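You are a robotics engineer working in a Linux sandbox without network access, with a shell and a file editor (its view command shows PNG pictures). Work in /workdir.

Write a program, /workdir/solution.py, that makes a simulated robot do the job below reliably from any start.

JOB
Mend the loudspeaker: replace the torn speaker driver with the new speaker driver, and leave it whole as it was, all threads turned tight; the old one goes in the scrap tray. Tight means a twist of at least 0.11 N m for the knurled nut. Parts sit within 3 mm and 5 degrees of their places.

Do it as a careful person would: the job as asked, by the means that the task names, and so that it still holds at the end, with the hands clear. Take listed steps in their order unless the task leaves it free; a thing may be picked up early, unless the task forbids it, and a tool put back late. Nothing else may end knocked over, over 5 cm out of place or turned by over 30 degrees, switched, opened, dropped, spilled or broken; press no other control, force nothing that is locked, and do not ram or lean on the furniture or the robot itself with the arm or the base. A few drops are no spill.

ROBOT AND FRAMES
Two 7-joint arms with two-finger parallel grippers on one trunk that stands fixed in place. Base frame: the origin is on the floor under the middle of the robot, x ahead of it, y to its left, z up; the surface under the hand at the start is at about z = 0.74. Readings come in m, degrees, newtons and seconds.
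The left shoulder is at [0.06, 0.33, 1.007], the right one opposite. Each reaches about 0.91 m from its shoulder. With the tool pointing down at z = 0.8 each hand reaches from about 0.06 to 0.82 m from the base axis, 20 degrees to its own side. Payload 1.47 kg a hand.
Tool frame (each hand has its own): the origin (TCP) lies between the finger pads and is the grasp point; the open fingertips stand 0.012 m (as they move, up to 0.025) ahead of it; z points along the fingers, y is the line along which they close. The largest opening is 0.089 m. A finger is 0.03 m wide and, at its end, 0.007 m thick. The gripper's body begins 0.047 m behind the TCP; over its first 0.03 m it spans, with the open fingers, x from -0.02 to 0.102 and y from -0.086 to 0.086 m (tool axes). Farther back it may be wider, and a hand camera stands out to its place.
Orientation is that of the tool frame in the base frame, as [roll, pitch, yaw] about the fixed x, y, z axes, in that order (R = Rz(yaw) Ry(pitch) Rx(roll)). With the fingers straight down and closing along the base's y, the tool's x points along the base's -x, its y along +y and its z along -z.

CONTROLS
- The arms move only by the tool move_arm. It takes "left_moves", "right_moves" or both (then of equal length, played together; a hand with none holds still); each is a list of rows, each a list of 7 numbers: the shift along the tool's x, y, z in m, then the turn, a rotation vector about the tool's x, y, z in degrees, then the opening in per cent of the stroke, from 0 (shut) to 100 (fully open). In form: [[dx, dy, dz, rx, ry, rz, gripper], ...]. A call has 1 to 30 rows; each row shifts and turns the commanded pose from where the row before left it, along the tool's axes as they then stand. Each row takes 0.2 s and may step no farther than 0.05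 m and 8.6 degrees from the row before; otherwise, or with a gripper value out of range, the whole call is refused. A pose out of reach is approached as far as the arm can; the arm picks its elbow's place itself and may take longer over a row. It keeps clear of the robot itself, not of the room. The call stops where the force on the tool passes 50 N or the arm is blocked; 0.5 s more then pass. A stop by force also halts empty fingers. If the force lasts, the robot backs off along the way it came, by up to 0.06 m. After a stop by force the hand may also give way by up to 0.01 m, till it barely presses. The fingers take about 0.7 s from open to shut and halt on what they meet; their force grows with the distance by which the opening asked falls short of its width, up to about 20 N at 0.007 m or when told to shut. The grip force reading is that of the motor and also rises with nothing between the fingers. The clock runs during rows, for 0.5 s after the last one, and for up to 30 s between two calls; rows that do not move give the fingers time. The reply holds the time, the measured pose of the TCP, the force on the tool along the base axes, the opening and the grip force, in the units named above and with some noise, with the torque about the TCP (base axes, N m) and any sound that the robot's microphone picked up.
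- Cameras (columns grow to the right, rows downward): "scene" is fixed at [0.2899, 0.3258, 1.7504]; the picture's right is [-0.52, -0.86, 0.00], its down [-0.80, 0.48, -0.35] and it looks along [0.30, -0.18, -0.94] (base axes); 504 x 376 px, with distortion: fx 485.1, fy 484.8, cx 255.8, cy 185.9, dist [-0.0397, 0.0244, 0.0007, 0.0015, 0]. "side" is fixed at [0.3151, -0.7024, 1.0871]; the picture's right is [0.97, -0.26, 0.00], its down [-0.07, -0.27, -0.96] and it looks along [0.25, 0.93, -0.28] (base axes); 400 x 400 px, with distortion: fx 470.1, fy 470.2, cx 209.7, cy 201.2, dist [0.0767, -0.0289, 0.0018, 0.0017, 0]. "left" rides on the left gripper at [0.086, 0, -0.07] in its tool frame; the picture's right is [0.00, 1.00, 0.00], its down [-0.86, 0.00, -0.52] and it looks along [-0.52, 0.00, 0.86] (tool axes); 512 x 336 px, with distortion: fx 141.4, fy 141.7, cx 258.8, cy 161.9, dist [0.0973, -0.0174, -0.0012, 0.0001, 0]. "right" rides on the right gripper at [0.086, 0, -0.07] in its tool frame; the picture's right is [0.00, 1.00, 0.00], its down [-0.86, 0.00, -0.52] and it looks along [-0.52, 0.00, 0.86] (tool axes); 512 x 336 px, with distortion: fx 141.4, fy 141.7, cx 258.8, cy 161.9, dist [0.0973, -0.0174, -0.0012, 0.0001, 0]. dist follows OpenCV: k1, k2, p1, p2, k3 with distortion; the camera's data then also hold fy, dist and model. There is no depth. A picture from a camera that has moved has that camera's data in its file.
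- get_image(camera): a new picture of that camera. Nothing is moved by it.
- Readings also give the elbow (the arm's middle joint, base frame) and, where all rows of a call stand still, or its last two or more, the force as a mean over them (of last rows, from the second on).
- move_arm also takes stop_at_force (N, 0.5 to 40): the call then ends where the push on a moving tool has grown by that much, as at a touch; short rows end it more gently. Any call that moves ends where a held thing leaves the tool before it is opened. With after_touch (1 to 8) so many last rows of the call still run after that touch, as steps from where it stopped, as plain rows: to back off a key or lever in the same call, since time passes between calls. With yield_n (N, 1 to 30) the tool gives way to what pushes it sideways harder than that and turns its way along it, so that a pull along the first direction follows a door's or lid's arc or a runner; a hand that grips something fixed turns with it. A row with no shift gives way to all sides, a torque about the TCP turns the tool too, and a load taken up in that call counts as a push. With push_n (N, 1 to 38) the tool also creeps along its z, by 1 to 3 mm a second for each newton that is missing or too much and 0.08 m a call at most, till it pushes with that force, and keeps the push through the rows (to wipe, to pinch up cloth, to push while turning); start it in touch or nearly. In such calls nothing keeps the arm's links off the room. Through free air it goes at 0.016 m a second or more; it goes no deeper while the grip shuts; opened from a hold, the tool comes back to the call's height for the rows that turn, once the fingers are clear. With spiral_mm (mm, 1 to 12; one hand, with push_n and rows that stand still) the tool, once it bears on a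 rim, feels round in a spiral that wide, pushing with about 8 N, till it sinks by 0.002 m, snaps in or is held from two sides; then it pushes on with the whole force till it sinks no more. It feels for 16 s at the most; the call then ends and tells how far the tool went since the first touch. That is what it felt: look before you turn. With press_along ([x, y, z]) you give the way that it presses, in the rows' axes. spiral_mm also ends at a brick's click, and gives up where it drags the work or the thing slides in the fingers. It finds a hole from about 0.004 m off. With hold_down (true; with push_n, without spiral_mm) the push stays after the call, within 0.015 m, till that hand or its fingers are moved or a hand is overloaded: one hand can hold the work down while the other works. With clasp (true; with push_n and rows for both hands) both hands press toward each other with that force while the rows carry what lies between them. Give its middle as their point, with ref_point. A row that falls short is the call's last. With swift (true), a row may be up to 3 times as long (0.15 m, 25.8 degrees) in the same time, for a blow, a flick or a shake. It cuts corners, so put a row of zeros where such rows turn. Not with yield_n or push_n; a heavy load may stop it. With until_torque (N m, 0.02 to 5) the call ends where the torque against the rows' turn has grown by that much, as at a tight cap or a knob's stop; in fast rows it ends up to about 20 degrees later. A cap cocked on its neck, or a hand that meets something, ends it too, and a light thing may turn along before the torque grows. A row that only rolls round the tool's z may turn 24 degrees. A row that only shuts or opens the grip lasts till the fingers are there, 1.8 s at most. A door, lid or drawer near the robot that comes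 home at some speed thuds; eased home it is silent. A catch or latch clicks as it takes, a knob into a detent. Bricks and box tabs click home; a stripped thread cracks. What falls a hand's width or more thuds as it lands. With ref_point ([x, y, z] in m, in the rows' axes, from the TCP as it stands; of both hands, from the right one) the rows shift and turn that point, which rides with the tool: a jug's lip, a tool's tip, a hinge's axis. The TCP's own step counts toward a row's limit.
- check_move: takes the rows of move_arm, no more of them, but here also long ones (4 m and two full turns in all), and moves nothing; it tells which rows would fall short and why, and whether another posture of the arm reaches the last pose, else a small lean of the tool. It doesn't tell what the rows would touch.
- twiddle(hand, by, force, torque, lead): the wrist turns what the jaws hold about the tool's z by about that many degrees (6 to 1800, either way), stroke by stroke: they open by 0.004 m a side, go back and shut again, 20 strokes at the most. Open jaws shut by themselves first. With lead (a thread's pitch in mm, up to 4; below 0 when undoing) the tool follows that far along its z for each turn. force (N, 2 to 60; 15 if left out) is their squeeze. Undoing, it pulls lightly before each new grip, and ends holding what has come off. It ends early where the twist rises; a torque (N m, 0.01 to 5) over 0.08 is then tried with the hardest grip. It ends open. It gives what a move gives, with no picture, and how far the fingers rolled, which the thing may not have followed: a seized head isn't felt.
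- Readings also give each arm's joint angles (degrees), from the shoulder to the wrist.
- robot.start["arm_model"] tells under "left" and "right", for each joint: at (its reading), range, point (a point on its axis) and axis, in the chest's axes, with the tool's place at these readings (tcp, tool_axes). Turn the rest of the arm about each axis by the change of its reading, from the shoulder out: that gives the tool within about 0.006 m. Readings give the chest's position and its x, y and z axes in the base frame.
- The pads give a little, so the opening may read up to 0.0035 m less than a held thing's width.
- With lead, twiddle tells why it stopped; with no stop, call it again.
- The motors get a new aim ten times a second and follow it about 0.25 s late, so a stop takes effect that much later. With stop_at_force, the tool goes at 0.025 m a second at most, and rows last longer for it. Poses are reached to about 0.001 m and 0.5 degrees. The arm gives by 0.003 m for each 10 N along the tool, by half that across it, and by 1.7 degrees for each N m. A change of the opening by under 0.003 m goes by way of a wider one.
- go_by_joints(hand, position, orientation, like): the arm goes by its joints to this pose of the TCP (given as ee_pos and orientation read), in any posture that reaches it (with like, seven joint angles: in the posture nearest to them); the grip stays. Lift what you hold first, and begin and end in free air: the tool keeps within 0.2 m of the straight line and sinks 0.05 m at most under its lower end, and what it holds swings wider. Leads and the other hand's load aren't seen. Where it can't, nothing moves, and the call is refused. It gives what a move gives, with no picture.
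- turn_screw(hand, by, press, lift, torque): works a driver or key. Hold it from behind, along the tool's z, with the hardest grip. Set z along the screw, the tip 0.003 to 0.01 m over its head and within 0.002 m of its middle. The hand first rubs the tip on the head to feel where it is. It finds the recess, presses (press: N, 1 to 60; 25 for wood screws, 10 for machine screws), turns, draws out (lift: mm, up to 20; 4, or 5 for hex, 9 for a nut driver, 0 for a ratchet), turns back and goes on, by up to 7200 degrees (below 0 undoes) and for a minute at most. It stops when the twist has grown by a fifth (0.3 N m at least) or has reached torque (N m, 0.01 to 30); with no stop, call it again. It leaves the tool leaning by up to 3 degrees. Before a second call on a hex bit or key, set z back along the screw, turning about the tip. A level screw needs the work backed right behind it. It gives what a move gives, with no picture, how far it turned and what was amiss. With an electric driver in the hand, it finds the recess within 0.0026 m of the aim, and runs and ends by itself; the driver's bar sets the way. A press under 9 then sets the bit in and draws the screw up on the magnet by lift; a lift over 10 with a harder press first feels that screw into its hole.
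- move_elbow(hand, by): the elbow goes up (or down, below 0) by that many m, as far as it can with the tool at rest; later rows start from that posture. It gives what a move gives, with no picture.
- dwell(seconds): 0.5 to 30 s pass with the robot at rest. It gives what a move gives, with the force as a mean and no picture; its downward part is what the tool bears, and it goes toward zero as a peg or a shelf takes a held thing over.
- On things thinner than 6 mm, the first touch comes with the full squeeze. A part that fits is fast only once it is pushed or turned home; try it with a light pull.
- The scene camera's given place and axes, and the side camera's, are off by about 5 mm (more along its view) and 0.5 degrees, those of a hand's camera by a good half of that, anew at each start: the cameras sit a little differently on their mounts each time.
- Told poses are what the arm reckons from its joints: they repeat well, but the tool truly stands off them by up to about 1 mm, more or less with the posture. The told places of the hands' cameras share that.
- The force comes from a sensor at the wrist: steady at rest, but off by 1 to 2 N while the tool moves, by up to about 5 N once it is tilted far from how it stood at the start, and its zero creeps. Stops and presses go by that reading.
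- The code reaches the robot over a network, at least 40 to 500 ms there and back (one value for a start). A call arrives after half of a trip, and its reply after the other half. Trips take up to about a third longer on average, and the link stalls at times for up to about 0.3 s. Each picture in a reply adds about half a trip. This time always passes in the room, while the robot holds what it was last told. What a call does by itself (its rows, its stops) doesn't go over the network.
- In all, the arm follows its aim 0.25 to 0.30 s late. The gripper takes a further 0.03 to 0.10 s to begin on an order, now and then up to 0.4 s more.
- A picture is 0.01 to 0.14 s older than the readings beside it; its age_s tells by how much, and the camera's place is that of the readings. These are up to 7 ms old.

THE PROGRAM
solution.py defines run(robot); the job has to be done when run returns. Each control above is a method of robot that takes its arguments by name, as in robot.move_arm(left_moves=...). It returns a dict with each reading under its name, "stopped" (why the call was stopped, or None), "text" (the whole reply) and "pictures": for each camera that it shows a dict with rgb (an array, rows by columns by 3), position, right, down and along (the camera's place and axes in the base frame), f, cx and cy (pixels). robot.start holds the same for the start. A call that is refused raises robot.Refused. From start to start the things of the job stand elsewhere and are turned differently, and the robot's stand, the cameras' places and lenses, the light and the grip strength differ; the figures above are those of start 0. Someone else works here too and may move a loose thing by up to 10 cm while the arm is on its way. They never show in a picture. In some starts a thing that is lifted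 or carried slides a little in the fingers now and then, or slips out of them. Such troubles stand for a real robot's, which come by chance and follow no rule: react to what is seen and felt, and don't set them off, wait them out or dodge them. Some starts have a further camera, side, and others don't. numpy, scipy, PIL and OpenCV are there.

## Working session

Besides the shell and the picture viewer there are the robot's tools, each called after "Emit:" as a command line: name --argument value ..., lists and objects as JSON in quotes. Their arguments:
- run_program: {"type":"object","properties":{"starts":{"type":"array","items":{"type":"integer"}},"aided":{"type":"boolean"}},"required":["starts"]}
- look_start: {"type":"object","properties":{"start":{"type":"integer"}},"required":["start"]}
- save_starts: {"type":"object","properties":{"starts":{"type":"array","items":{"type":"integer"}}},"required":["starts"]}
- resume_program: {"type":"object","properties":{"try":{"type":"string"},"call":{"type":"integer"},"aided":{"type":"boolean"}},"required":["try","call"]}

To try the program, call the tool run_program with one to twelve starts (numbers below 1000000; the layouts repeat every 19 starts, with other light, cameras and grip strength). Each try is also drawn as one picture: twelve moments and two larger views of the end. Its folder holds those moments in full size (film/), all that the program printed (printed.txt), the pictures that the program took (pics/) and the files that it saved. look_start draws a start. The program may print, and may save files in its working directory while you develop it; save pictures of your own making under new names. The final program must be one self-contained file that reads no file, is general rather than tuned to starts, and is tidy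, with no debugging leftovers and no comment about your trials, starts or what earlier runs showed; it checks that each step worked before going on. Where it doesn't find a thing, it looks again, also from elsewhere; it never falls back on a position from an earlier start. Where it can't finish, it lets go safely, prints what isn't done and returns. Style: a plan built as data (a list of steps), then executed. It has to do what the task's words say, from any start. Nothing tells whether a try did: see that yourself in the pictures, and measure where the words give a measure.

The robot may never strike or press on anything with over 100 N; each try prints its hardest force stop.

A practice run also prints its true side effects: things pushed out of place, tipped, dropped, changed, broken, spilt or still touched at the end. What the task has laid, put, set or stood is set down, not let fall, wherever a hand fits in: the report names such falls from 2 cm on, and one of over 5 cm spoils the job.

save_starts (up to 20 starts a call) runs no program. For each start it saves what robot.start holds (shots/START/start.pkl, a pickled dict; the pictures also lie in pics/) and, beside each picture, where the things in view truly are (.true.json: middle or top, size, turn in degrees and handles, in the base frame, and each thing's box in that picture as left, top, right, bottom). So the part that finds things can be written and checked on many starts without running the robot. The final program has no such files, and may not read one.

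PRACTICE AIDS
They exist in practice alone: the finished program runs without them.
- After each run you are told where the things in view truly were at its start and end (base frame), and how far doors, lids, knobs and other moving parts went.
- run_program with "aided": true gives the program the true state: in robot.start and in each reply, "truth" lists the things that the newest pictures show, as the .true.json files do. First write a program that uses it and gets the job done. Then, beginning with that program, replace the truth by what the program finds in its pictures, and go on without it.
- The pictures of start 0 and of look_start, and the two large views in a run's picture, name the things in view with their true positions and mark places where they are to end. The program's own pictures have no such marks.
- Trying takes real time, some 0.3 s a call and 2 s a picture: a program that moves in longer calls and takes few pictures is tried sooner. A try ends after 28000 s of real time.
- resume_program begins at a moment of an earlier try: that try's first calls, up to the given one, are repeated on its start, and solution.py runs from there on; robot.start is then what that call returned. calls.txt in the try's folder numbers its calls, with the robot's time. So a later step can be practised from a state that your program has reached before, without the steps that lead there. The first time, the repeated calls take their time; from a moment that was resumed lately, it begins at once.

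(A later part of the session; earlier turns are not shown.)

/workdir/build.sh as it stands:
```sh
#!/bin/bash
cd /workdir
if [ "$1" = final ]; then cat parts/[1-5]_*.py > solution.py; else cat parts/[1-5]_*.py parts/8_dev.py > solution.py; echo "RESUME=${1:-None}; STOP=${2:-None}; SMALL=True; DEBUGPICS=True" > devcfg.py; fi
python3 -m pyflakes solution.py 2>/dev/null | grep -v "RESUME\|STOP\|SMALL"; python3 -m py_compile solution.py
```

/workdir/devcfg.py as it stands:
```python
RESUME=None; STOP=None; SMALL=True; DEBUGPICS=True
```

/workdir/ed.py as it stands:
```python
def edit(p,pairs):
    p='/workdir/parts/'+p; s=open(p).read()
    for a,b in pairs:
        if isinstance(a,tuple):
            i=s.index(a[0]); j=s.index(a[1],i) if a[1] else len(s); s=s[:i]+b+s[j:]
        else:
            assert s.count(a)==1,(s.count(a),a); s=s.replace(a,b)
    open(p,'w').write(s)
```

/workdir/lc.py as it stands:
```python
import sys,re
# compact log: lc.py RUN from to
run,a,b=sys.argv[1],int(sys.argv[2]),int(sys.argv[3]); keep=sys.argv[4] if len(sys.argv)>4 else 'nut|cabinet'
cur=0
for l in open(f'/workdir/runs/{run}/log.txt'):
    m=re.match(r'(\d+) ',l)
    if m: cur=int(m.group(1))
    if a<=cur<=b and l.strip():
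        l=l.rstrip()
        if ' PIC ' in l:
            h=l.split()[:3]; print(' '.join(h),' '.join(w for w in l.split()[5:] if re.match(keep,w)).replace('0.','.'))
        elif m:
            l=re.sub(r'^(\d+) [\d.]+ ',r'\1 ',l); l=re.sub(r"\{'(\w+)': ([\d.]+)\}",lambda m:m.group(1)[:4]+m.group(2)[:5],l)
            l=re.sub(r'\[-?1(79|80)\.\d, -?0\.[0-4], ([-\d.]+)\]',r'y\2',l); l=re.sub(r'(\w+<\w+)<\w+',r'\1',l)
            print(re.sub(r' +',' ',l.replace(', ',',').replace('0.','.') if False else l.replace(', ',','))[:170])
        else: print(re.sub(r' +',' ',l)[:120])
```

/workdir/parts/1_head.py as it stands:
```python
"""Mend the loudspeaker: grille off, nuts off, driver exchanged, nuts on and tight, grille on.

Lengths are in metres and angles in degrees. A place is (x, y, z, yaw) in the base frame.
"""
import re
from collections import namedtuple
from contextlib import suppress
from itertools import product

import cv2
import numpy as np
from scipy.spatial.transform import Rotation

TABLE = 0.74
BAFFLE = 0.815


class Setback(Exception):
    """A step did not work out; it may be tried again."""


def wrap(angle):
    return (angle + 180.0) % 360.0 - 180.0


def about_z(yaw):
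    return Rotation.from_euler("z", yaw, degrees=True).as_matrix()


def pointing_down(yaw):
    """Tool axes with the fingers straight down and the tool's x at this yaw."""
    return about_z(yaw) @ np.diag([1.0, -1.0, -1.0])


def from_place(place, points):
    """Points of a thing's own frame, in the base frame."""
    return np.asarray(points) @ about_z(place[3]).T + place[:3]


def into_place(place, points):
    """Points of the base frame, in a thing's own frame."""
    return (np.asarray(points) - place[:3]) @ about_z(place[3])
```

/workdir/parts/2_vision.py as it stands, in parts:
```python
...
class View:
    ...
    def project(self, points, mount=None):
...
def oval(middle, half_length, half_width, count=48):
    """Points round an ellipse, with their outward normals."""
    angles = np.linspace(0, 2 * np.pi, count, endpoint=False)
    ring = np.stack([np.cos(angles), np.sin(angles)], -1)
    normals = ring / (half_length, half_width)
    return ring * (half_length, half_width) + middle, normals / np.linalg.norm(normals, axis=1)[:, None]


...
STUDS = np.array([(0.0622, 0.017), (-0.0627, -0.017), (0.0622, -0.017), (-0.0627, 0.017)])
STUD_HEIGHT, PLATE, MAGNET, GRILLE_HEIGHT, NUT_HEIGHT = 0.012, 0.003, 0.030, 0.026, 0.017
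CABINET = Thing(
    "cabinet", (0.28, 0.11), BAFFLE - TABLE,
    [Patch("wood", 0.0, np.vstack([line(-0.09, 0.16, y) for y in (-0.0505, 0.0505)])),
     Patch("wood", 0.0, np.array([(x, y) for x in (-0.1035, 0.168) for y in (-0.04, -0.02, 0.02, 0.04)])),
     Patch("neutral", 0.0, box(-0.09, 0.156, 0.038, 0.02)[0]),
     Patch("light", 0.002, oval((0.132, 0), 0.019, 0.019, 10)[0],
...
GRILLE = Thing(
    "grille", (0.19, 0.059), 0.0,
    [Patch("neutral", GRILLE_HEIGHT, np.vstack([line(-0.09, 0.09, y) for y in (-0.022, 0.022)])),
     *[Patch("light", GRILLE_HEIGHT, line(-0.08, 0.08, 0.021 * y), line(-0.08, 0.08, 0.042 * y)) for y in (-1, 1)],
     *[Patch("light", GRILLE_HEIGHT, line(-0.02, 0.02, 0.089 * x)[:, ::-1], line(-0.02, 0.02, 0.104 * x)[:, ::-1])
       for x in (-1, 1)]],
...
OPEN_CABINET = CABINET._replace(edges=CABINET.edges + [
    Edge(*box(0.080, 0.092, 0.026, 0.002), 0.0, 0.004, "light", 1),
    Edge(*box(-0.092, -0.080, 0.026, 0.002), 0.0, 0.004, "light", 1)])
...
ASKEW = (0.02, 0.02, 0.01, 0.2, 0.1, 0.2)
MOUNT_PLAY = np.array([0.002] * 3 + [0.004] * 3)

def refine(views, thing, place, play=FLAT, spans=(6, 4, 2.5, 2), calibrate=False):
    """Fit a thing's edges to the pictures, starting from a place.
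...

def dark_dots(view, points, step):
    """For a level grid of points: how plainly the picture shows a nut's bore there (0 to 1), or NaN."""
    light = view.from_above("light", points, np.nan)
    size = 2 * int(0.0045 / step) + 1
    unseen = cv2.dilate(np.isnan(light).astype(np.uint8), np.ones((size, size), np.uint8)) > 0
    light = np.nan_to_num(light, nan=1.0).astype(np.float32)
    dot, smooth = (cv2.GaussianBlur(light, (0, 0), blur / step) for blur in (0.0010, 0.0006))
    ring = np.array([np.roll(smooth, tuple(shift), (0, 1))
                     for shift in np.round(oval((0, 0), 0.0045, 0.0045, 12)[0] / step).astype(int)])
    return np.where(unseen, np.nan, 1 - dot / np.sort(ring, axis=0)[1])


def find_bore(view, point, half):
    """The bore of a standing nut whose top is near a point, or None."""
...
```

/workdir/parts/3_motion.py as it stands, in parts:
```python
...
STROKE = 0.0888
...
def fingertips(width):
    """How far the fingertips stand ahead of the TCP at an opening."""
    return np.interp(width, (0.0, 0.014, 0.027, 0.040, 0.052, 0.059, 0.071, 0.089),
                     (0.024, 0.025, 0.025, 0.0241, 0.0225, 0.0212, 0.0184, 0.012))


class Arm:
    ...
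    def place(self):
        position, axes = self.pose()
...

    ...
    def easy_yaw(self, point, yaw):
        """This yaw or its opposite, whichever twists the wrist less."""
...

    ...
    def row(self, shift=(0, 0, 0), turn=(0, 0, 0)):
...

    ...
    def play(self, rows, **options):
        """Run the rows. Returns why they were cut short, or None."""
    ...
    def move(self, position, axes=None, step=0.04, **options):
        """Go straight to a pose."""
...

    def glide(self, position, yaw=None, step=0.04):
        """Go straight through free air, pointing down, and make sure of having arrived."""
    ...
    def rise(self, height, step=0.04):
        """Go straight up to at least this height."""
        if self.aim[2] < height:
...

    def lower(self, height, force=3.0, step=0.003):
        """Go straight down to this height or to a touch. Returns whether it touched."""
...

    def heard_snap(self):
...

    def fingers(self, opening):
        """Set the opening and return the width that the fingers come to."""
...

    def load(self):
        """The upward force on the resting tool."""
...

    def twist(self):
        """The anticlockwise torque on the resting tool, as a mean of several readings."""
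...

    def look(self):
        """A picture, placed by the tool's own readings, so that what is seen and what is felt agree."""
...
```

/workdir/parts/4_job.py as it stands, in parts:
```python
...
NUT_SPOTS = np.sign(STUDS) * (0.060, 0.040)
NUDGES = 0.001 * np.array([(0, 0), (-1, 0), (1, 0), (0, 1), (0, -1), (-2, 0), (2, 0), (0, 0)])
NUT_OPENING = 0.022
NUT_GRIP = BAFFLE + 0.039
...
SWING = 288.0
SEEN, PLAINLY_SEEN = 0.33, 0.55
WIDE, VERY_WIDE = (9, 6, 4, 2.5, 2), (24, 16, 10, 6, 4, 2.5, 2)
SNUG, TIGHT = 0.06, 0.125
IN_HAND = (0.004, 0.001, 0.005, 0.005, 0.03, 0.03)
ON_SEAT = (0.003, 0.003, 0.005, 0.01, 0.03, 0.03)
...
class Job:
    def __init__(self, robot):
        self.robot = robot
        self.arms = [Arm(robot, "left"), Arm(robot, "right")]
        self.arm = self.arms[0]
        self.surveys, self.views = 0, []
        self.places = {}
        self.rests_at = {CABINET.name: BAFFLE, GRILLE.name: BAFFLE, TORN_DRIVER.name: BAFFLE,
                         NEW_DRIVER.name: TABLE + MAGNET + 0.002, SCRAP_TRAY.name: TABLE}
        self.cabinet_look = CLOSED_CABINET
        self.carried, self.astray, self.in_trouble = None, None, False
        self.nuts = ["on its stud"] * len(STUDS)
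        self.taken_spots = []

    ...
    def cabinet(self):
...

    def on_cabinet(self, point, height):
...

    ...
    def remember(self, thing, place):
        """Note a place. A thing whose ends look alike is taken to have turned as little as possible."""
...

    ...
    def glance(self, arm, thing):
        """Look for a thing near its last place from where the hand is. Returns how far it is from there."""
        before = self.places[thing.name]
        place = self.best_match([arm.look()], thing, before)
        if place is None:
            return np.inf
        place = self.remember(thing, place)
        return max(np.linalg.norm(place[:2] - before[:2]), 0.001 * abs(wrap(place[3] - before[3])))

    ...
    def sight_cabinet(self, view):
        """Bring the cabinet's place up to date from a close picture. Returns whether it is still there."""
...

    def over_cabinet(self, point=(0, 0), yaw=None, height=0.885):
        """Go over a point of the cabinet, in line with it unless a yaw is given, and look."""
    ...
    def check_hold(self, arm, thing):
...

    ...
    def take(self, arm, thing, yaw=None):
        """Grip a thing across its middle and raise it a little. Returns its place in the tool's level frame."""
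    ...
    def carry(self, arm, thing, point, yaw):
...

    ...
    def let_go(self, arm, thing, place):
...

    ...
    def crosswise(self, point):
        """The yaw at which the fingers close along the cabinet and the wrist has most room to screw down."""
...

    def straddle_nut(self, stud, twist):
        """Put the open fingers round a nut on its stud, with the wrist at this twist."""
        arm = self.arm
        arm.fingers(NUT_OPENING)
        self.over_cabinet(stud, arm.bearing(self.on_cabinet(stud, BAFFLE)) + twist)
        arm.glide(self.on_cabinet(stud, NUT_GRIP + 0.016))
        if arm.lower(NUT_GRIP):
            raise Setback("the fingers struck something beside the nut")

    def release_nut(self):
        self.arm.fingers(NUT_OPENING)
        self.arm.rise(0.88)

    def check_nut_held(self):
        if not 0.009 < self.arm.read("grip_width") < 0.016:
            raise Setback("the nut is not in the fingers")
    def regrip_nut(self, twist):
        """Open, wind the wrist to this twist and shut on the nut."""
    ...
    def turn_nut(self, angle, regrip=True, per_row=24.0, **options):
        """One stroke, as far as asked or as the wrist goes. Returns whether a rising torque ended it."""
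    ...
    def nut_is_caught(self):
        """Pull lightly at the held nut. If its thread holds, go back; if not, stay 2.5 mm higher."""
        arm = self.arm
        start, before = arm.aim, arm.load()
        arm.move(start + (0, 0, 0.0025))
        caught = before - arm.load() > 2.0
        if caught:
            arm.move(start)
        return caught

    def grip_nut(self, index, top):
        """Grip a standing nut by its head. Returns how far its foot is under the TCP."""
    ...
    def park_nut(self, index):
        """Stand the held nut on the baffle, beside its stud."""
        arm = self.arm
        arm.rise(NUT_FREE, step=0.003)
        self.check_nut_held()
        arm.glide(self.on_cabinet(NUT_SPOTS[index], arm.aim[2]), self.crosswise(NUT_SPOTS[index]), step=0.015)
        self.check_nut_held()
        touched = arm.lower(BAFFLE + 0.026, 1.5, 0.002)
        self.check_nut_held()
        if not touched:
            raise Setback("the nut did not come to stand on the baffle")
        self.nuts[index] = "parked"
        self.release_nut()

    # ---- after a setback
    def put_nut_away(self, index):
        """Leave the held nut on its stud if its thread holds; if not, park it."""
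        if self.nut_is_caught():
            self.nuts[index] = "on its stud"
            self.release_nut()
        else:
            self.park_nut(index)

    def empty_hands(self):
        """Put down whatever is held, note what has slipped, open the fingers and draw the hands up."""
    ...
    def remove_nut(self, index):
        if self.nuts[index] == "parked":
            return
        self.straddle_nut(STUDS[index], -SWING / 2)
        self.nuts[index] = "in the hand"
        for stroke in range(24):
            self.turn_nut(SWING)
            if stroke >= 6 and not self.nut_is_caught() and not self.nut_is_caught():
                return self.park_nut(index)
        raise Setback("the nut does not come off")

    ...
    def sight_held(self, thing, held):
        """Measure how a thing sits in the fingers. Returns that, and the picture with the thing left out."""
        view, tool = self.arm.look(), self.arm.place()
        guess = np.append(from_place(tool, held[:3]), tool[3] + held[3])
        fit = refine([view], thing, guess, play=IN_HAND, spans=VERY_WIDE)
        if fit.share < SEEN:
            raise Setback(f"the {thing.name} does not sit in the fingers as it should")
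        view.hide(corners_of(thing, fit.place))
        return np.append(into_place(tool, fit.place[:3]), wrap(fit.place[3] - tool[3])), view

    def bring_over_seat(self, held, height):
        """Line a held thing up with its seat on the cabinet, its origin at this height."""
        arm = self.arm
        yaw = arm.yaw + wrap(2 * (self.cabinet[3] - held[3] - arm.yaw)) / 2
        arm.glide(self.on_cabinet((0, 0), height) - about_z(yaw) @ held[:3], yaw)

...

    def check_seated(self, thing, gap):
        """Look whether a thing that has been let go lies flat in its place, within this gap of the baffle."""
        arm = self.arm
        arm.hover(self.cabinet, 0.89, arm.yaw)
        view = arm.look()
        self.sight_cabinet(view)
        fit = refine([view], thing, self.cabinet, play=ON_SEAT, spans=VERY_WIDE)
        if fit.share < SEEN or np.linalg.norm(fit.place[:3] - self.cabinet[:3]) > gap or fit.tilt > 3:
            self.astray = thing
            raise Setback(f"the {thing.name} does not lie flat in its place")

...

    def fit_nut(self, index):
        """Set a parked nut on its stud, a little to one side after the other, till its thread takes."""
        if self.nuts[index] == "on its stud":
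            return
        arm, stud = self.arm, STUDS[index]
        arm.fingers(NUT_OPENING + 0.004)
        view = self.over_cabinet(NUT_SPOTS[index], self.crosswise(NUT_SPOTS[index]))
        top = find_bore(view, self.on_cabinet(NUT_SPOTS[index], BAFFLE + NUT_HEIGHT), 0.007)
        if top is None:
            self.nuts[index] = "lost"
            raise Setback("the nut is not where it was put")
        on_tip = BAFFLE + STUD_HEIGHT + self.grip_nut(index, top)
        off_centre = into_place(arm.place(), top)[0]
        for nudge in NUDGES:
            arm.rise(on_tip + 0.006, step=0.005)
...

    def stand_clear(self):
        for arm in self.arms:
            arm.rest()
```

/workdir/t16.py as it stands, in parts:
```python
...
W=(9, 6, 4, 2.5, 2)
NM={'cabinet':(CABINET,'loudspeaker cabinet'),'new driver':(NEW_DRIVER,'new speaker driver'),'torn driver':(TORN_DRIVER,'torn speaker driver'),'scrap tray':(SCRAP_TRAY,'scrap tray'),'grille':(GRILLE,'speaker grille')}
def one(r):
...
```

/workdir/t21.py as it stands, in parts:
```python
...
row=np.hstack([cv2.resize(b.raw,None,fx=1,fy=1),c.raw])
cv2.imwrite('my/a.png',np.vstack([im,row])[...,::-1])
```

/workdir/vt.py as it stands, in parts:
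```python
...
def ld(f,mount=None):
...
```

```bash
cd /workdir; python3 - <<'E'
from ed import edit
edit('2_vision.py',[
("""def dark_dots(view""",'''def refine_widely(view, thing, place, play):
    """The better of two fits: one that stays near the given place, and one that looks farther."""
    return max((refine([view], thing, place, play, spans) for spans in (WIDE, VERY_WIDE)), key=lambda fit: fit.share)


def dark_dots(view'''),
("MOUNT_PLAY = np.array","WIDE, VERY_WIDE = (9, 6, 4, 2.5, 2), (24, 16, 10, 6, 4, 2.5, 2)\nMOUNT_PLAY = np.array"),
])
edit('4_job.py',[
("WIDE, VERY_WIDE = (9, 6, 4, 2.5, 2), (24, 16, 10, 6, 4, 2.5, 2)\n",""),
("NUDGES = 0.001 * np.array([(0, 0), (-1, 0), (1, 0), (0, 1), (0, -1), (-2, 0), (2, 0), (0, 0)])\n",
 "NUDGES = np.vstack([(0, 0), oval((0, 0), 0.0008, 0.0008, 6)[0][[0, 3, 1, 4, 2, 5]],\n                    oval((0, 0), 0.0016, 0.0016, 8)[0]])\nBORE_MOUTH = NUT_HEIGHT - 0.0006\n"),
("""        if arm.lower(NUT_GRIP):
            raise Setback("the fingers struck something beside the nut")

    def release_nut(self):
        self.arm.fingers(NUT_OPENING)
""","""        if arm.lower(NUT_GRIP):
            self.nuts[index] = "lost"
            raise Setback("the fingers struck something beside the nut")
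        self.nuts[index] = "in the hand"

    def release_nut(self, index, state="on its stud"):
        self.arm.fingers(NUT_OPENING)
        self.nuts[index] = state
"""),
("""    def straddle_nut(self, stud, twist):""","""    def straddle_nut(self, index, twist):"""),
("""        arm = self.arm
        arm.fingers(NUT_OPENING)
        self.over_cabinet(stud,""","""        arm, stud = self.arm, STUDS[index]
        arm.fingers(NUT_OPENING)
        self.over_cabinet(stud,"""),
("""        start, before = arm.aim, arm.load()
        arm.move(start + (0, 0, 0.0025))
        caught = before - arm.load() > 2.0
""","""        start, before, height = arm.aim, arm.load(), arm.place()[2]
        arm.move(start + (0, 0, 0.0025))
        caught = before - arm.load() > 2.0 or arm.place()[2] - height < 0.0007
"""),
("""        self.nuts[index] = "parked"
        self.release_nut()
""","""        self.release_nut(index, "parked")
"""),
("""        if self.nut_is_caught():
            self.nuts[index] = "on its stud"
            self.release_nut()
        else:
            self.park_nut(index)
""","""        if self.nut_is_caught():
            return self.release_nut(index)
        self.arm.rise(0.885, step=0.005)
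        if not self.sight_cabinet(self.arm.look()):
            self.spot(self.arm, CABINET)
        self.park_nut(index)
"""),
("""        arm.glide(self.on_cabinet(NUT_SPOTS[index], arm.aim[2]), self.crosswise(NUT_SPOTS[index]), step=0.015)
""","""        over_spot = self.on_cabinet(NUT_SPOTS[index], min(arm.aim[2], 0.885))
        arm.glide(over_spot, self.crosswise(NUT_SPOTS[index]), step=0.015)
"""),
("""        self.straddle_nut(STUDS[index], -SWING / 2)
        self.nuts[index] = "in the hand"
""","""        self.straddle_nut(index, -SWING / 2)
"""),
("fit = refine([view], thing, guess, play=IN_HAND, spans=VERY_WIDE)\n        if fit.share < SEEN:\n            raise Setback(f\"the {thing.name} does not sit in the fingers as it should\")\n",
 "fit = refine_widely(view, thing, guess, IN_HAND)\n        if fit.share < PLAINLY_SEEN:\n            raise Setback(f\"the {thing.name} does not sit in the fingers as it should\")\n"),
("fit = refine([view], thing, self.cabinet, play=ON_SEAT, spans=VERY_WIDE)","fit = refine_widely(view, thing, self.cabinet, ON_SEAT)"),
(("    def bring_over_seat(","    def check_seated("),'''    def bring_over_seat(self, held, height, nudge=(0, 0)):
        """Line a held thing up with its seat on the cabinet, its origin at this height."""
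        arm = self.arm
        yaw = arm.yaw + wrap(2 * (self.cabinet[3] - held[3] - arm.yaw)) / 2
        arm.glide(self.on_cabinet(nudge, height) - about_z(yaw) @ held[:3], yaw)

    def carry_to_cabinet(self, thing, held):
        """Carry a thing to beside the cabinet, from where both can be seen, look, and go on over the seat."""
        arm, before = self.arm, self.cabinet
        yaw = arm.easy_yaw(before, before[3])
        for beside in sorted((self.on_cabinet((0, y), BAFFLE) for y in (-0.145, 0.145)), key=arm.distance):
            self.carry(arm, thing, beside, yaw)
            with suppress(Setback):
                held, view = self.sight_held(thing, held)
                if self.sight_cabinet(view):
                    break
        else:
            raise Setback(f"the {thing.name} and the cabinet are not both where they should be")
        if apart(before, self.cabinet) < 0.0025:
            self.remember(CABINET, before)
        self.carry(arm, thing, self.cabinet, yaw)
        return held

'''),
("return max(np.linalg.norm(place[:2] - before[:2]), 0.001 * abs(wrap(place[3] - before[3])))","return apart(before, place)"),
(("    def fit_nut(","    def stand_clear("),'''    def slip_over_stud(self, index, on_tip, off_centre):
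        """Lower the held nut straight down, a little to one side after the other, till it sinks over its stud.

        It is neither turned nor slid while it bears on the stud's rim.
        """
        arm, yaw = self.arm, self.crosswise(STUDS[index])
        for nudge in NUDGES:
            arm.rise(on_tip + 0.006, step=0.005)
            self.check_nut_held()
            aside = about_z(yaw) @ (nudge[0] - off_centre, nudge[1], 0)
            arm.glide(self.on_cabinet(STUDS[index], on_tip + 0.006) + aside, yaw, step=0.015)
            self.check_nut_held()
            touched = arm.lower(on_tip - 0.0075, 2.0, 0.0015)
            self.check_nut_held()
            if touched and arm.aim[2] < on_tip - 0.0035:
                return
            if not touched:
                break
        raise Setback("the nut does not go over its stud")

    def fit_nut(self, index):
        """Set a parked nut on its stud and turn it till its thread takes."""
        if self.nuts[index] == "on its stud":
            return
        arm, spot = self.arm, NUT_SPOTS[index]
        arm.fingers(NUT_OPENING + 0.004)
        view = self.over_cabinet(spot, self.crosswise(spot))
        top = find_bore(view, self.on_cabinet(spot, BAFFLE + BORE_MOUTH), 0.007)
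        if top is None:
            self.nuts[index] = "lost"
            raise Setback("the nut is not where it was put")
        on_tip = BAFFLE + STUD_HEIGHT + self.grip_nut(index, np.append(top[:2], BAFFLE + NUT_HEIGHT))
        self.slip_over_stud(index, on_tip, into_place(arm.place(), top)[0])
        for attempt in range(3):
            if attempt:
                self.arm.lower(on_tip - 0.0075, 2.0, 0.0015)
            arm.move(arm.aim - (0, 0, 0.001), pointing_down(arm.yaw))
            self.turn_nut(-SWING, regrip=attempt > 0)
            if self.nut_is_caught():
                return self.release_nut(index)
        raise Setback("the nut does not take the thread")

    def run_nut_down(self, index):
        self.fit_nut(index)
        self.straddle_nut(index, SWING / 2)
        if not any(self.turn_nut(-SWING, until_torque=SNUG) for _ in range(14)):
            raise Setback("the nut does not come down on the driver")
        self.release_nut(index)

    def tighten_nut(self, index):
        """Turn till the fingers slip over the knurl, then measure that the nut stands a tight twist."""
        arm = self.arm
        if self.nuts[index] != "on its stud":
            self.run_nut_down(index)
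        self.straddle_nut(index, SWING / 2)
        zero = arm.twist()
        for attempt in range(8):
            for _ in range(1 if attempt else 4):
                self.turn_nut(-SWING)
            self.regrip_nut(SWING / 2)
            missing = max(0.03, TIGHT - (arm.twist() - zero))
            if self.turn_nut(-100, regrip=False, per_row=6, until_torque=missing):
                return self.release_nut(index)
        raise Setback("the nut does not come tight")

    def lay_grille(self):
        """Lay the grille in its seat, a little to one side after the other, till it is heard to snap in."""
        arm = self.arm
        turn = arm.easy_yaw(self.cabinet, self.cabinet[3]) - self.cabinet[3]
        held = self.take(arm, GRILLE, self.places[GRILLE.name][3] + turn)
        held, _ = self.sight_held(GRILLE, self.carry_to_cabinet(GRILLE, held))
        self.bring_over_seat(held, BAFFLE + 0.028)
        seated = BAFFLE - held[2]
        arm.sounds.clear()
        for nudge in NUDGES[:9] * (1.3, 1.0):
            arm.rise(seated + 0.010)
            self.bring_over_seat(held, max(arm.aim[2] + held[2], BAFFLE + 0.010), nudge)
            arm.lower(seated - 0.004, 5.0, 0.002)
            self.check_hold(arm, GRILLE)
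            if arm.aim[2] > seated + 0.008:
                raise Setback("the grille does not go over the nuts")
            if arm.heard_snap():
                break
        else:
            arm.play([arm.row()] * 3, push_n=6, spiral_mm=3)
            self.check_hold(arm, GRILLE)
        self.let_go(arm, GRILLE, self.cabinet)

    def fit_grille(self):
        """Lay the grille on, then press on its rim: it may have sprung up as the fingers opened."""
        arm = self.arm
        if self.rests_at[GRILLE.name] == TABLE:
            self.cabinet_look = OPEN_CABINET
            arm.fingers(STROKE)
            self.over_cabinet(height=0.9)
        self.lay_grille()
        self.cabinet_look = CABINET
        self.check_seated(GRILLE, 0.005)
        arm.fingers(0.044)
        top = BAFFLE + GRILLE_HEIGHT + fingertips(0.044)
        for along in (0.0, 0.06, -0.06):
            arm.glide(self.on_cabinet((along, 0), top + 0.01))
            arm.lower(top - 0.004, 6.0, 0.002)
            arm.rise(top + 0.01)
            if arm.heard_snap():
                return self.check_seated(GRILLE, 0.003)
        raise Setback("the grille does not snap in")

'''),
])
edit('1_head.py',[("def from_place(",'''def apart(place, other):
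    """How far two places differ, counting 0.001 for each degree."""
    return max(np.linalg.norm(place[:2] - other[:2]), 0.001 * abs(wrap(place[3] - other[3])))


def from_place(''')])
E
./build.sh; grep -n "release_nut\|straddle_nut" parts/4_job.py | cut -c1-90
```

```text
295:    def straddle_nut(self, index, twist):
306:    def release_nut(self, index, state="on its stud"):
374:        self.release_nut(index, "parked")
381:            return self.release_nut(index)
485:        self.straddle_nut(index, -SWING / 2)
615:                return self.release_nut(index)
620:        self.straddle_nut(index, SWING / 2)
623:        self.release_nut(index)
630:        self.straddle_nut(index, SWING / 2)
638:                return self.release_nut(index)
```

```bash
cd /workdir; python3 - <<'E'
from ed import edit
edit('4_job.py',[("""                self.arm.lower(on_tip - 0.0075, 2.0, 0.0015)
            arm.move(arm.aim - (0, 0, 0.001), pointing_down(arm.yaw))
            self.turn_nut(-SWING, regrip=attempt > 0)
""","""                arm.lower(on_tip - 0.0075, 2.0, 0.0015)
                self.regrip_nut(SWING / 2)
            arm.move(arm.aim - (0, 0, 0.001), pointing_down(arm.yaw))
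            self.turn_nut(-SWING, regrip=False)
""")])
E
cat > t23.py <<'E'
from vt import *
from scipy.spatial.transform import Rotation as Ro
ims=[]; c=np.array([0.58,-0.174,0.763]); seen=[]
for f in sorted(glob.glob('runs/036_start34/v0[2-9]*.pkl')):
    k=int(f.split('/v')[-1][:3])
    if k<27: continue
    v=ld(f)
    if any(np.linalg.norm(v.position-p)<0.02 for p in seen): continue
    seen.append(v.position); p=v.project(c)
    if not(20<p[0]<v.raw.shape[1]-20 and 20<p[1]<v.raw.shape[0]-20) or v.clear[int(p[1]),int(p[0])]<1: continue
    r=np.linalg.norm(v.project(c+v.axes[0]*0.1)-p); 
    M=np.array([[120/r,0,120-120/r*p[0]],[0,120/r,120-120/r*p[1]]]); im=cv2.warpAffine(v.raw,M,(240,240),flags=cv2.INTER_CUBIC)
    cv2.putText(im,str(k),(3,15),0,.5,(255,255,0)); ims.append(im); print(k,(v.position-c).round(2),int(r))
print(v.truth['torn speaker driver'])
ims=ims[:8]+[0*ims[0]]*(8-len(ims[:8]))
cv2.imwrite('my/a.png',np.vstack([np.hstack(ims[:4]),np.hstack(ims[4:])])[...,::-1])
E
python3 t23.py
```

```text
27 [-0.23  0.16  0.99] 49
29 [0.01 0.01 0.27] 62
30 [-0.06 -0.21  0.37] 33
31 [-0.06  0.46  0.37] 26
32 [-0.06  0.78  0.37] 20
35 [-0.13  0.06  0.37] 44
[{'name': 'torn speaker driver', 'centre': [0.58, -0.174, 0.763], 'size': [0.144, 0.052, 0.043], 'yaw': -102.0, 'tilt': 75, 'foot_top_z': [0.732, 0.794]}]
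```

View /workdir/my/a.png

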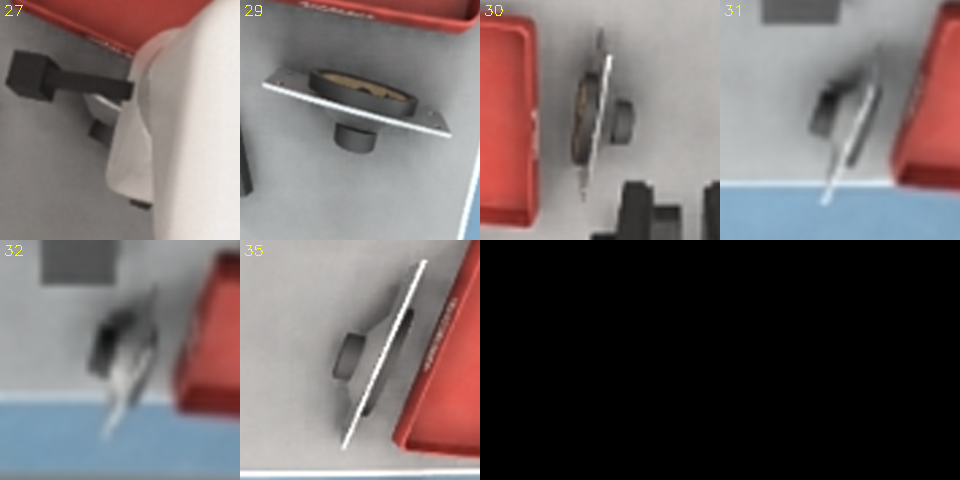

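```bash
cd /workdir; ./build.sh
```

```text
(no output)
```

Emit:
run_program --starts '[26,29,35,36,38,41,42,43,44,45,46,47]' --aided true

```text
start 26: the program ran to its end; ended at 1334 s after 784 calls; force stops 0; side effects: none; picture: runs/037_start26/film.png
truly, at the start (base frame, m): loudspeaker cabinet middle [0.55, 0.23, 0.783], turned -120.0 degrees; new speaker driver middle [0.753, 0.416, 0.761], turned 136.0 degrees; speaker grille middle [0.566, 0.257, 0.828], turned -120.0 degrees; speaker scrap top [0.698, -0.047, 0.744], turned -87.0 degrees; scrap tray middle [0.698, -0.047, 0.754], turned -87.0 degrees; spares tray middle [0.661, 0.521, 0.747], turned -106.0 degrees
truly, at the end (base frame, m): loudspeaker cabinet middle [0.549, 0.23, 0.783], turned -120.0 degrees; new speaker driver middle [0.565, 0.258, 0.806], turned -120.0 degrees; speaker grille middle [0.565, 0.257, 0.828], turned -120.0 degrees; torn speaker driver middle [0.698, -0.047, 0.765], turned -87.0 degrees; speaker scrap top [0.698, -0.047, 0.744], turned -87.0 degrees
Setback while trying to take the grille off: the grille is not in the fingers.
Setback while trying to take nut 2 off: the nut is not in the fingers.
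The loudspeaker is mended.

start 29: the program ran to its end; ended at 1358 s after 727 calls; force stops 0; side effects: none; picture: runs/037_start29/film.png
truly, at the start (base frame, m): loudspeaker cabinet middle [0.628, 0.125, 0.783], turned -82.0 degrees; new speaker driver middle [0.486, 0.212, 0.761], turned -86.0 degrees; speaker grille middle [0.623, 0.157, 0.828], turned -82.0 degrees; speaker scrap top [0.574, -0.201, 0.744], turned -113.0 degrees; scrap tray middle [0.574, -0.201, 0.754], turned -113.0 degrees
truly, at the end (base frame, m): loudspeaker cabinet middle [0.627, 0.126, 0.783], turned -82.0 degrees; new speaker driver middle [0.622, 0.158, 0.806], turned -82.0 degrees; speaker grille middle [0.623, 0.158, 0.828], turned -82.0 degrees; torn speaker driver middle [0.574, -0.2, 0.765], turned -113.0 degrees; speaker scrap top [0.574, -0.201, 0.744], turned -113.0 degrees
The loudspeaker is mended.

start 35: the program ran to its end; ended at 1175 s after 693 calls; force stops 0; side effects: none; picture: runs/037_start35/film.png
truly, at the start (base frame, m): loudspeaker cabinet middle [0.536, 0.046, 0.783], turned -53.0 degrees; new speaker driver middle [0.663, 0.312, 0.761], turned -151.0 degrees; speaker grille middle [0.516, 0.071, 0.828], turned -53.0 degrees; speaker scrap top [0.506, -0.25, 0.744], turned -102.0 degrees; scrap tray middle [0.506, -0.25, 0.754], turned -102.0 degrees; spares tray middle [0.517, 0.338, 0.747], turned -116.0 degrees; red loom middle [0.62, -0.486, 0.743]
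truly, at the end (base frame, m): loudspeaker cabinet middle [0.534, 0.046, 0.783], turned -52.0 degrees; new speaker driver middle [0.514, 0.071, 0.806], turned 128.0 degrees; speaker grille middle [0.514, 0.071, 0.828], turned -52.0 degrees; torn speaker driver middle [0.506, -0.25, 0.765], turned -101.0 degrees; speaker scrap top [0.506, -0.25, 0.744], turned -102.0 degrees
The loudspeaker is mended.

start 36: the program ran to its end; ended at 1285 s after 739 calls; force stops 1, the hardest at 50 N; side effects: none; picture: runs/037_start36/film.png
truly, at the start (base frame, m): loudspeaker cabinet middle [0.545, 0.145, 0.783], turned -57.0 degrees; new speaker driver middle [0.743, 0.299, 0.761], turned -68.0 degrees; speaker grille middle [0.527, 0.172, 0.828], turned -57.0 degrees; speaker scrap top [0.598, -0.122, 0.744], turned -89.0 degrees; scrap tray middle [0.598, -0.122, 0.754], turned -89.0 degrees; spares tray middle [0.665, 0.401, 0.747], turned -86.0 degrees
truly, at the end (base frame, m): loudspeaker cabinet middle [0.544, 0.146, 0.783], turned -57.0 degrees; new speaker driver middle [0.527, 0.173, 0.806], turned -58.0 degrees; speaker grille middle [0.526, 0.173, 0.828], turned -57.0 degrees; torn speaker driver middle [0.597, -0.12, 0.765], turned -89.0 degrees; speaker scrap top [0.598, -0.122, 0.744], turned -89.0 degrees
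The loudspeaker is mended.

start 38: the program ran to its end; ended at 1400 s after 729 calls; force stops 0; side effects: none; picture: runs/037_start38/film.png
truly, at the start (base frame, m): loudspeaker cabinet middle [0.588, 0.153, 0.783], turned -124.0 degrees; new speaker driver middle [0.548, 0.477, 0.765], turned 170.0 degrees; speaker grille middle [0.606, 0.18, 0.828], turned -124.0 degrees; speaker scrap top [0.593, -0.145, 0.744], turned -104.0 degrees; spares tray middle [0.562, 0.416, 0.747], turned -80.0 degrees; scrap tray middle [0.593, -0.145, 0.754], turned -104.0 degrees; loudspeaker leaflet middle [0.846, 0.255, 0.873], turned -86.0 degrees; pilot bulb middle [0.6, 0.66, 0.765], turned -90.0 degrees; control knob middle [0.645, 0.66, 0.756], turned -40.0 degrees
truly, at the end (base frame, m): loudspeaker cabinet middle [0.587, 0.154, 0.783], turned -124.0 degrees; new speaker driver middle [0.605, 0.18, 0.806], turned -124.0 degrees; speaker grille middle [0.605, 0.18, 0.828], turned -124.0 degrees; torn speaker driver middle [0.595, -0.146, 0.765], turned -104.0 degrees; speaker scrap top [0.593, -0.145, 0.744], turned -104.0 degrees
The loudspeaker is mended.

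start 41: the program ran to its end; ended at 1295 s after 733 calls; force stops 0; side effects: none; picture: runs/037_start41/film.png
truly, at the start (base frame, m): loudspeaker cabinet middle [0.616, 0.158, 0.783], turned -132.0 degrees; new speaker driver middle [0.771, 0.427, 0.761], turned 99.0 degrees; speaker grille middle [0.638, 0.182, 0.828], turned -132.0 degrees; speaker scrap top [0.617, -0.114, 0.744], turned -107.0 degrees; spares tray middle [0.613, 0.468, 0.747], turned -96.0 degrees; scrap tray middle [0.617, -0.114, 0.754], turned -107.0 degrees; pilot bulb middle [0.7, 0.66, 0.765], turned -90.0 degrees; control knob middle [0.745, 0.66, 0.756], turned -40.0 degrees
truly, at the end (base frame, m): loudspeaker cabinet middle [0.616, 0.158, 0.783], turned -132.0 degrees; new speaker driver middle [0.637, 0.182, 0.806], turned -131.0 degrees; speaker grille middle [0.637, 0.182, 0.828], turned -132.0 degrees; torn speaker driver middle [0.617, -0.116, 0.765], turned -107.0 degrees; speaker scrap top [0.617, -0.114, 0.744], turned -107.0 degrees
The loudspeaker is mended.

start 42: the program ran to its end; ended at 962 s after 581 calls; force stops 0; side effects: none; picture: runs/037_start42/film.png
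truly, at the start (base frame, m): loudspeaker cabinet middle [0.465, 0.17, 0.783], turned -112.0 degrees; new speaker driver middle [0.486, 0.511, 0.761], turned -107.0 degrees; speaker grille middle [0.477, 0.199, 0.828], turned -112.0 degrees; speaker scrap top [0.558, -0.128, 0.744], turned -84.0 degrees; scrap tray middle [0.558, -0.128, 0.754], turned -84.0 degrees; spares tray middle [0.617, 0.431, 0.747], turned -84.0 degrees
truly, at the end (base frame, m): loudspeaker cabinet middle [0.465, 0.17, 0.783], turned -112.0 degrees; new speaker driver middle [0.539, 0.482, 0.768], turned -83.0 degrees; knurled nut middle [0.463, 0.269, 0.823], turned 168.0 degrees; knurled nut middle [0.537, 0.24, 0.823], turned -119.0 degrees; knurled nut middle [0.418, 0.159, 0.823], turned -115.0 degrees; knurled nut middle [0.492, 0.13, 0.823], turned -115.0 degrees; speaker grille middle [0.385, -0.095, 0.753], turned 100.0 degrees; torn speaker driver middle [0.558, -0.129, 0.765], turned 96.0 degrees; speaker scrap top [0.558, -0.128, 0.744], turned -84.0 degrees
Setback while trying to put the new driver in: the left arm was stopped in row 8 (left hand): the held thing left the tool; the commanded pose is now the measured one.
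Setback while trying to put the new driver in: the new driver is not to be seen.
Setback while trying to put the new driver in: the new driver is not to be seen.
Setback while trying to put the new driver in: the new driver is not to be seen.
Setback while trying to put the new driver in: the new driver is not to be seen.
Setback while trying to put the new driver in: the new driver is not to be seen.
Not done: put the new driver in; put nut 1 on; screw nut 1 down; put nut 2 on; screw nut 2 down; put nut 3 on; screw nut 3 down; put nut 4 on; screw nut 4 down; turn nut 1 tight; turn nut 2 tight; turn nut 3 tight; turn nut 4 tight; put the grille back; take the hands away

start 43: the program ran to its end; ended at 1809 s after 961 calls; force stops 0; side effects: none; picture: runs/037_start43/film.png
truly, at the start (base frame, m): loudspeaker cabinet middle [0.583, 0.189, 0.783], turned -102.0 degrees; new speaker driver middle [0.552, 0.443, 0.765], turned -76.0 degrees; speaker grille middle [0.59, 0.22, 0.828], turned -102.0 degrees; speaker scrap top [0.522, -0.099, 0.744], turned -129.0 degrees; scrap tray middle [0.522, -0.099, 0.754], turned -129.0 degrees; spares tray middle [0.531, 0.489, 0.747], turned -85.0 degrees; red loom middle [0.62, -0.336, 0.743]
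truly, at the end (base frame, m): loudspeaker cabinet middle [0.58, 0.19, 0.783], turned -100.0 degrees; new speaker driver middle [0.584, 0.222, 0.806], turned 80.0 degrees; speaker grille middle [0.585, 0.222, 0.828], turned 80.0 degrees; torn speaker driver middle [0.522, -0.101, 0.765], turned 51.0 degrees; speaker scrap top [0.522, -0.099, 0.744], turned -129.0 degrees; spares tray middle [0.531, 0.489, 0.747], turned -85.0 degrees
Setback while trying to put the new driver in: the new driver does not go over the studs.
Setback while trying to put the grille back: the grille does not snap in.
Setback while trying to put the grille back: the grille does not snap in.
The loudspeaker is mended.

start 44: the program ran to its end; ended at 1878 s after 1221 calls; force stops 0; side effects: none; picture: runs/037_start44/film.png
truly, at the start (base frame, m): loudspeaker cabinet middle [0.659, 0.136, 0.783], turned -131.0 degrees; new speaker driver middle [0.633, 0.494, 0.765], turned -83.0 degrees; speaker grille middle [0.681, 0.16, 0.828], turned -131.0 degrees; speaker scrap top [0.693, -0.163, 0.744], turned -99.0 degrees
truly, at the end (base frame, m): loudspeaker cabinet middle [0.658, 0.138, 0.783], turned -131.0 degrees; new speaker driver middle [0.679, 0.162, 0.806], turned -132.0 degrees; speaker grille middle [0.679, 0.163, 0.829], turned -131.0 degrees; torn speaker driver middle [0.691, -0.167, 0.765], turned -98.0 degrees; speaker scrap top [0.693, -0.163, 0.744], turned -99.0 degrees
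Setback while trying to put the new driver in: the new driver does not go over the studs.
Setback while trying to put the grille back: the grille does not snap in.
Setback while trying to put the grille back: the grille does not go over the nuts.
Setback while trying to put the grille back: the grille does not snap in.
Setback while trying to put the grille back: the grille and the cabinet are not both where they should be.
Setback while trying to put the grille back: the grille does not snap in.
Setback while trying to put the grille back: the grille does not snap in.
Not done: put the grille back; take the hands away

start 45: the program ran to its end; ended at 1258 s after 745 calls; force stops 0; side effects: none; picture: runs/037_start45/film.png
truly, at the start (base frame, m): loudspeaker cabinet middle [0.55, 0.23, 0.783], turned -120.0 degrees; new speaker driver middle [0.753, 0.416, 0.761], turned 136.0 degrees; speaker grille middle [0.566, 0.257, 0.828], turned -120.0 degrees; speaker scrap top [0.698, -0.047, 0.744], turned -87.0 degrees; spares tray middle [0.661, 0.521, 0.747], turned -106.0 degrees; scrap tray middle [0.698, -0.047, 0.754], turned -87.0 degrees
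truly, at the end (base frame, m): loudspeaker cabinet middle [0.548, 0.23, 0.783], turned -120.0 degrees; new speaker driver middle [0.564, 0.258, 0.806], turned -120.0 degrees; speaker grille middle [0.564, 0.258, 0.828], turned -120.0 degrees; torn speaker driver middle [0.702, -0.048, 0.765], turned -87.0 degrees; speaker scrap top [0.698, -0.047, 0.744], turned -87.0 degrees
The loudspeaker is mended.

start 46: the program ran to its end; ended at 1432 s after 739 calls; force stops 0; side effects: none; picture: runs/037_start46/film.png
truly, at the start (base frame, m): loudspeaker cabinet middle [0.587, 0.216, 0.783], turned -63.0 degrees; new speaker driver middle [0.587, 0.535, 0.765], turned -75.0 degrees; speaker grille middle [0.572, 0.244, 0.828], turned -63.0 degrees; speaker scrap top [0.601, -0.059, 0.744], turned -89.0 degrees; scrap tray middle [0.601, -0.059, 0.754], turned -89.0 degrees
truly, at the end (base frame, m): loudspeaker cabinet middle [0.586, 0.217, 0.783], turned -62.0 degrees; new speaker driver middle [0.571, 0.245, 0.806], turned 117.0 degrees; speaker grille middle [0.571, 0.245, 0.829], turned -62.0 degrees; torn speaker driver middle [0.601, -0.059, 0.765], turned -89.0 degrees; speaker scrap top [0.601, -0.059, 0.744], turned -89.0 degrees
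The loudspeaker is mended.

start 47: the program ran to its end; ended at 1286 s after 750 calls; force stops 0; side effects: none; picture: runs/037_start47/film.png
truly, at the start (base frame, m): loudspeaker cabinet middle [0.54, 0.08, 0.783], turned -110.0 degrees; new speaker driver middle [0.606, 0.436, 0.765], turned -80.0 degrees; speaker grille middle [0.551, 0.11, 0.828], turned -110.0 degrees; speaker scrap top [0.597, -0.245, 0.744], turned -92.0 degrees; spares tray middle [0.597, 0.383, 0.747], turned -70.0 degrees; scrap tray middle [0.597, -0.245, 0.754], turned -92.0 degrees; pilot bulb middle [0.6, 0.56, 0.765], turned -90.0 degrees; control knob middle [0.645, 0.56, 0.756], turned -40.0 degrees; fuse cap middle [0.697, 0.57, 0.761], turned -90.0 degrees; loudspeaker leaflet middle [0.832, 0.184, 0.873], turned -84.0 degrees; screening can middle [0.75, 0.557, 0.778], turned -90.0 degrees; control knob middle [0.647, 0.605, 0.756], turned -125.0 degrees; cartridge fuse middle [0.6, 0.65, 0.764], turned -90.0 degrees; fittings board middle [0.675, 0.605, 0.75], turned -90.0 degrees; smoothing capacitor middle [0.697, 0.635, 0.778], turned -90.0 degrees; screening can middle [0.75, 0.605, 0.778], turned -90.0 degrees
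truly, at the end (base frame, m): loudspeaker cabinet middle [0.539, 0.081, 0.783], turned -110.0 degrees; new speaker driver middle [0.549, 0.111, 0.806], turned 70.0 degrees; speaker grille middle [0.55, 0.111, 0.828], turned -110.0 degrees; torn speaker driver middle [0.594, -0.242, 0.765], turned 88.0 degrees; speaker scrap top [0.597, -0.245, 0.744], turned -92.0 degrees
The loudspeaker is mended.
```

```bash
cd /workdir; n=$(grep -m1 'limit at 50' runs/037_start36/log.txt | cut -d' ' -f1); python3 lc.py 037_start36 $((n-3)) $((n+3)) zzz | cut -c1-150; grep -B1 -A3 -m1 '!!!!' runs/037_start42/log.txt | sed -E 's/(PIC [0-9]+) .*(new:\S*).*/\1 \2/' | cut -c1-120 | head -4; echo; awk '/===== 8 /{f=1} /!!!!/{f=0} f' runs/037_start44/log.txt | grep -A3 'sight_held.*new:\|lower<fit_new\|fit_new_driver<action<carry' | grep -v 'look<\|glide\|^--\|rise' | sed -E 's/^[0-9]+ PIC.*cabinet:\[\(([^)]*)\).*new:\[\(([^)]*)\).*/TRUE cab \1 new \2/; s/^([0-9]+) [0-9.]+ l (\w+)<\S* +(\{[^}]*\})? */\1 \2 /; s/ +/ /g' | cut -c1-130 | head -22
```

```text
274 PIC 22 
 refine torn driver [ 0.5269 0.1727 0.8156 -57.3549] tilt 0.0 share 0.82
275 l glide<take [0.5271,0.1727,0.8913] y-57.2 F [0.4,0.2,0.1] T 0.01 w 0.076 0.0
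276 l lower<take stop4.0 [0.5269,0.1727,0.8386] y-57.2 F [0.0,0.2,0.3] T 0.01 w 0.076 0.1
277 l fingers<take [0.5275,0.1732,0.8423] y-57.3 F [-0.43,0.51,2.81] T 0.0 w 0.0441 27.9 row 1 the force on the tool passed its limit at 50 N (the rea
278 l rise<take [0.5279,0.1737,0.8565] y-57.2 F [0.4,0.2,-1.5] T 0.0 w 0.0441 27.6
279 l rise<carry [0.5278,0.1732,0.9101] y-57.2 F [0.1,0.1,-1.5] T 0.01 w 0.0441 27.5
280 l glide<hover [0.4664,-0.1351,0.9103] y-89.8 F [0.6,0.2,-1.7] T 0.01 w 0.0441 27.7
313 542.6 l glide<hover<carry  [0.3826, 0.3244, 0.9112] [179.5, -0.3, 78.9] F [0.1, -0.1, 0.7] T 0.02 w 0.0 15.1  row 8 
!!!!! Setback('the left arm was stopped in row 8 (left hand): the held thing left the tool; the commanded pose is now th
314 543.4 l look<dev_pics<action  [0.383, 0.3259, 0.9106] [179.6, -0.2, 79.1] F [-0.05, 0.0, 0.07] T 0.01 w 0.0 15.3  
315 PIC 28 new:[([0.539,0.482,0.768],-83.0,158)]

 refine new driver [ 0.5711 0.2566 0.8969 -131.8504] tilt 0.5 share 0.81
 refine new driver [ 0.5711 0.2566 0.8969 -131.8505] tilt 0.5 share 0.82
 refine cabinet [ 0.6811 0.1589 0.815 -131.5844] tilt 0.0 share 0.96
 refine new driver [ 0.6783 0.1617 0.8539 -131.5701] tilt 0.5 share 0.84
 refine new driver [ 0.6783 0.1617 0.8539 -131.571 ] tilt 0.5 share 0.84
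 refine cabinet [ 0.6802 0.1606 0.815 -131.7735] tilt 0.0 share 0.88
 refine new driver [ 0.6805 0.1609 0.8343 -131.6273] tilt 0.0 share 0.89
 refine new driver [ 0.6805 0.1609 0.8343 -131.6285] tilt 0.0 share 0.89
 refine cabinet [ 0.6803 0.1607 0.815 -131.673 ] tilt 0.0 share 0.76
369 lower [0.6811, 0.1606, 0.8374] [179.9, -0.2, 48.5] F [-0.4, 0.2, 0.7] T -0.01 w 0.052 20.9 row 5 TOUCH 
370 fit_new_driver [0.6817, 0.1613, 0.8374] [-179.9, 0.2, 48.4] F [0.12, -0.94, 2.92] T 0.0 w 0.0515 21.0 row 3 it sank and bears 
 refine new driver [ 0.6818 0.1612 0.8331 -131.8029] tilt 0.4 share 0.88
 refine new driver [ 0.6818 0.1612 0.8331 -131.8027] tilt 0.4 share 0.88
 refine cabinet [ 0.6805 0.1606 0.815 -131.6504] tilt 0.0 share 0.74
 refine new driver [ 0.6809 0.1604 0.8346 -131.8165] tilt 0.4 share 0.92
 refine new driver [ 0.6809 0.1604 0.8346 -131.8156] tilt 0.4 share 0.92
 refine cabinet [ 0.6804 0.1606 0.815 -131.6889] tilt 0.0 share 0.76
378 lower [0.681, 0.1609, 0.8375] [180.0, 0.2, 48.4] F [-0.5, 0.5, 0.6] T 0.0 w 0.0515 21.4 row 5 TOUCH 
379 fit_new_driver [0.6796, 0.1606, 0.8375] [180.0, -0.1, 49.0] F [-1.0, 0.05, 2.91] T -0.03 w 0.0515 20.8 row 3 it sank and bears
 refine new driver [ 0.679 0.1604 0.8332 -131.2378] tilt 0.1 share 0.89
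 refine new driver [ 0.679 0.1604 0.8332 -131.2394] tilt 0.1 share 0.89
 refine cabinet [ 0.6802 0.1606 0.815 -131.7734] tilt 0.0 share 0.80
```

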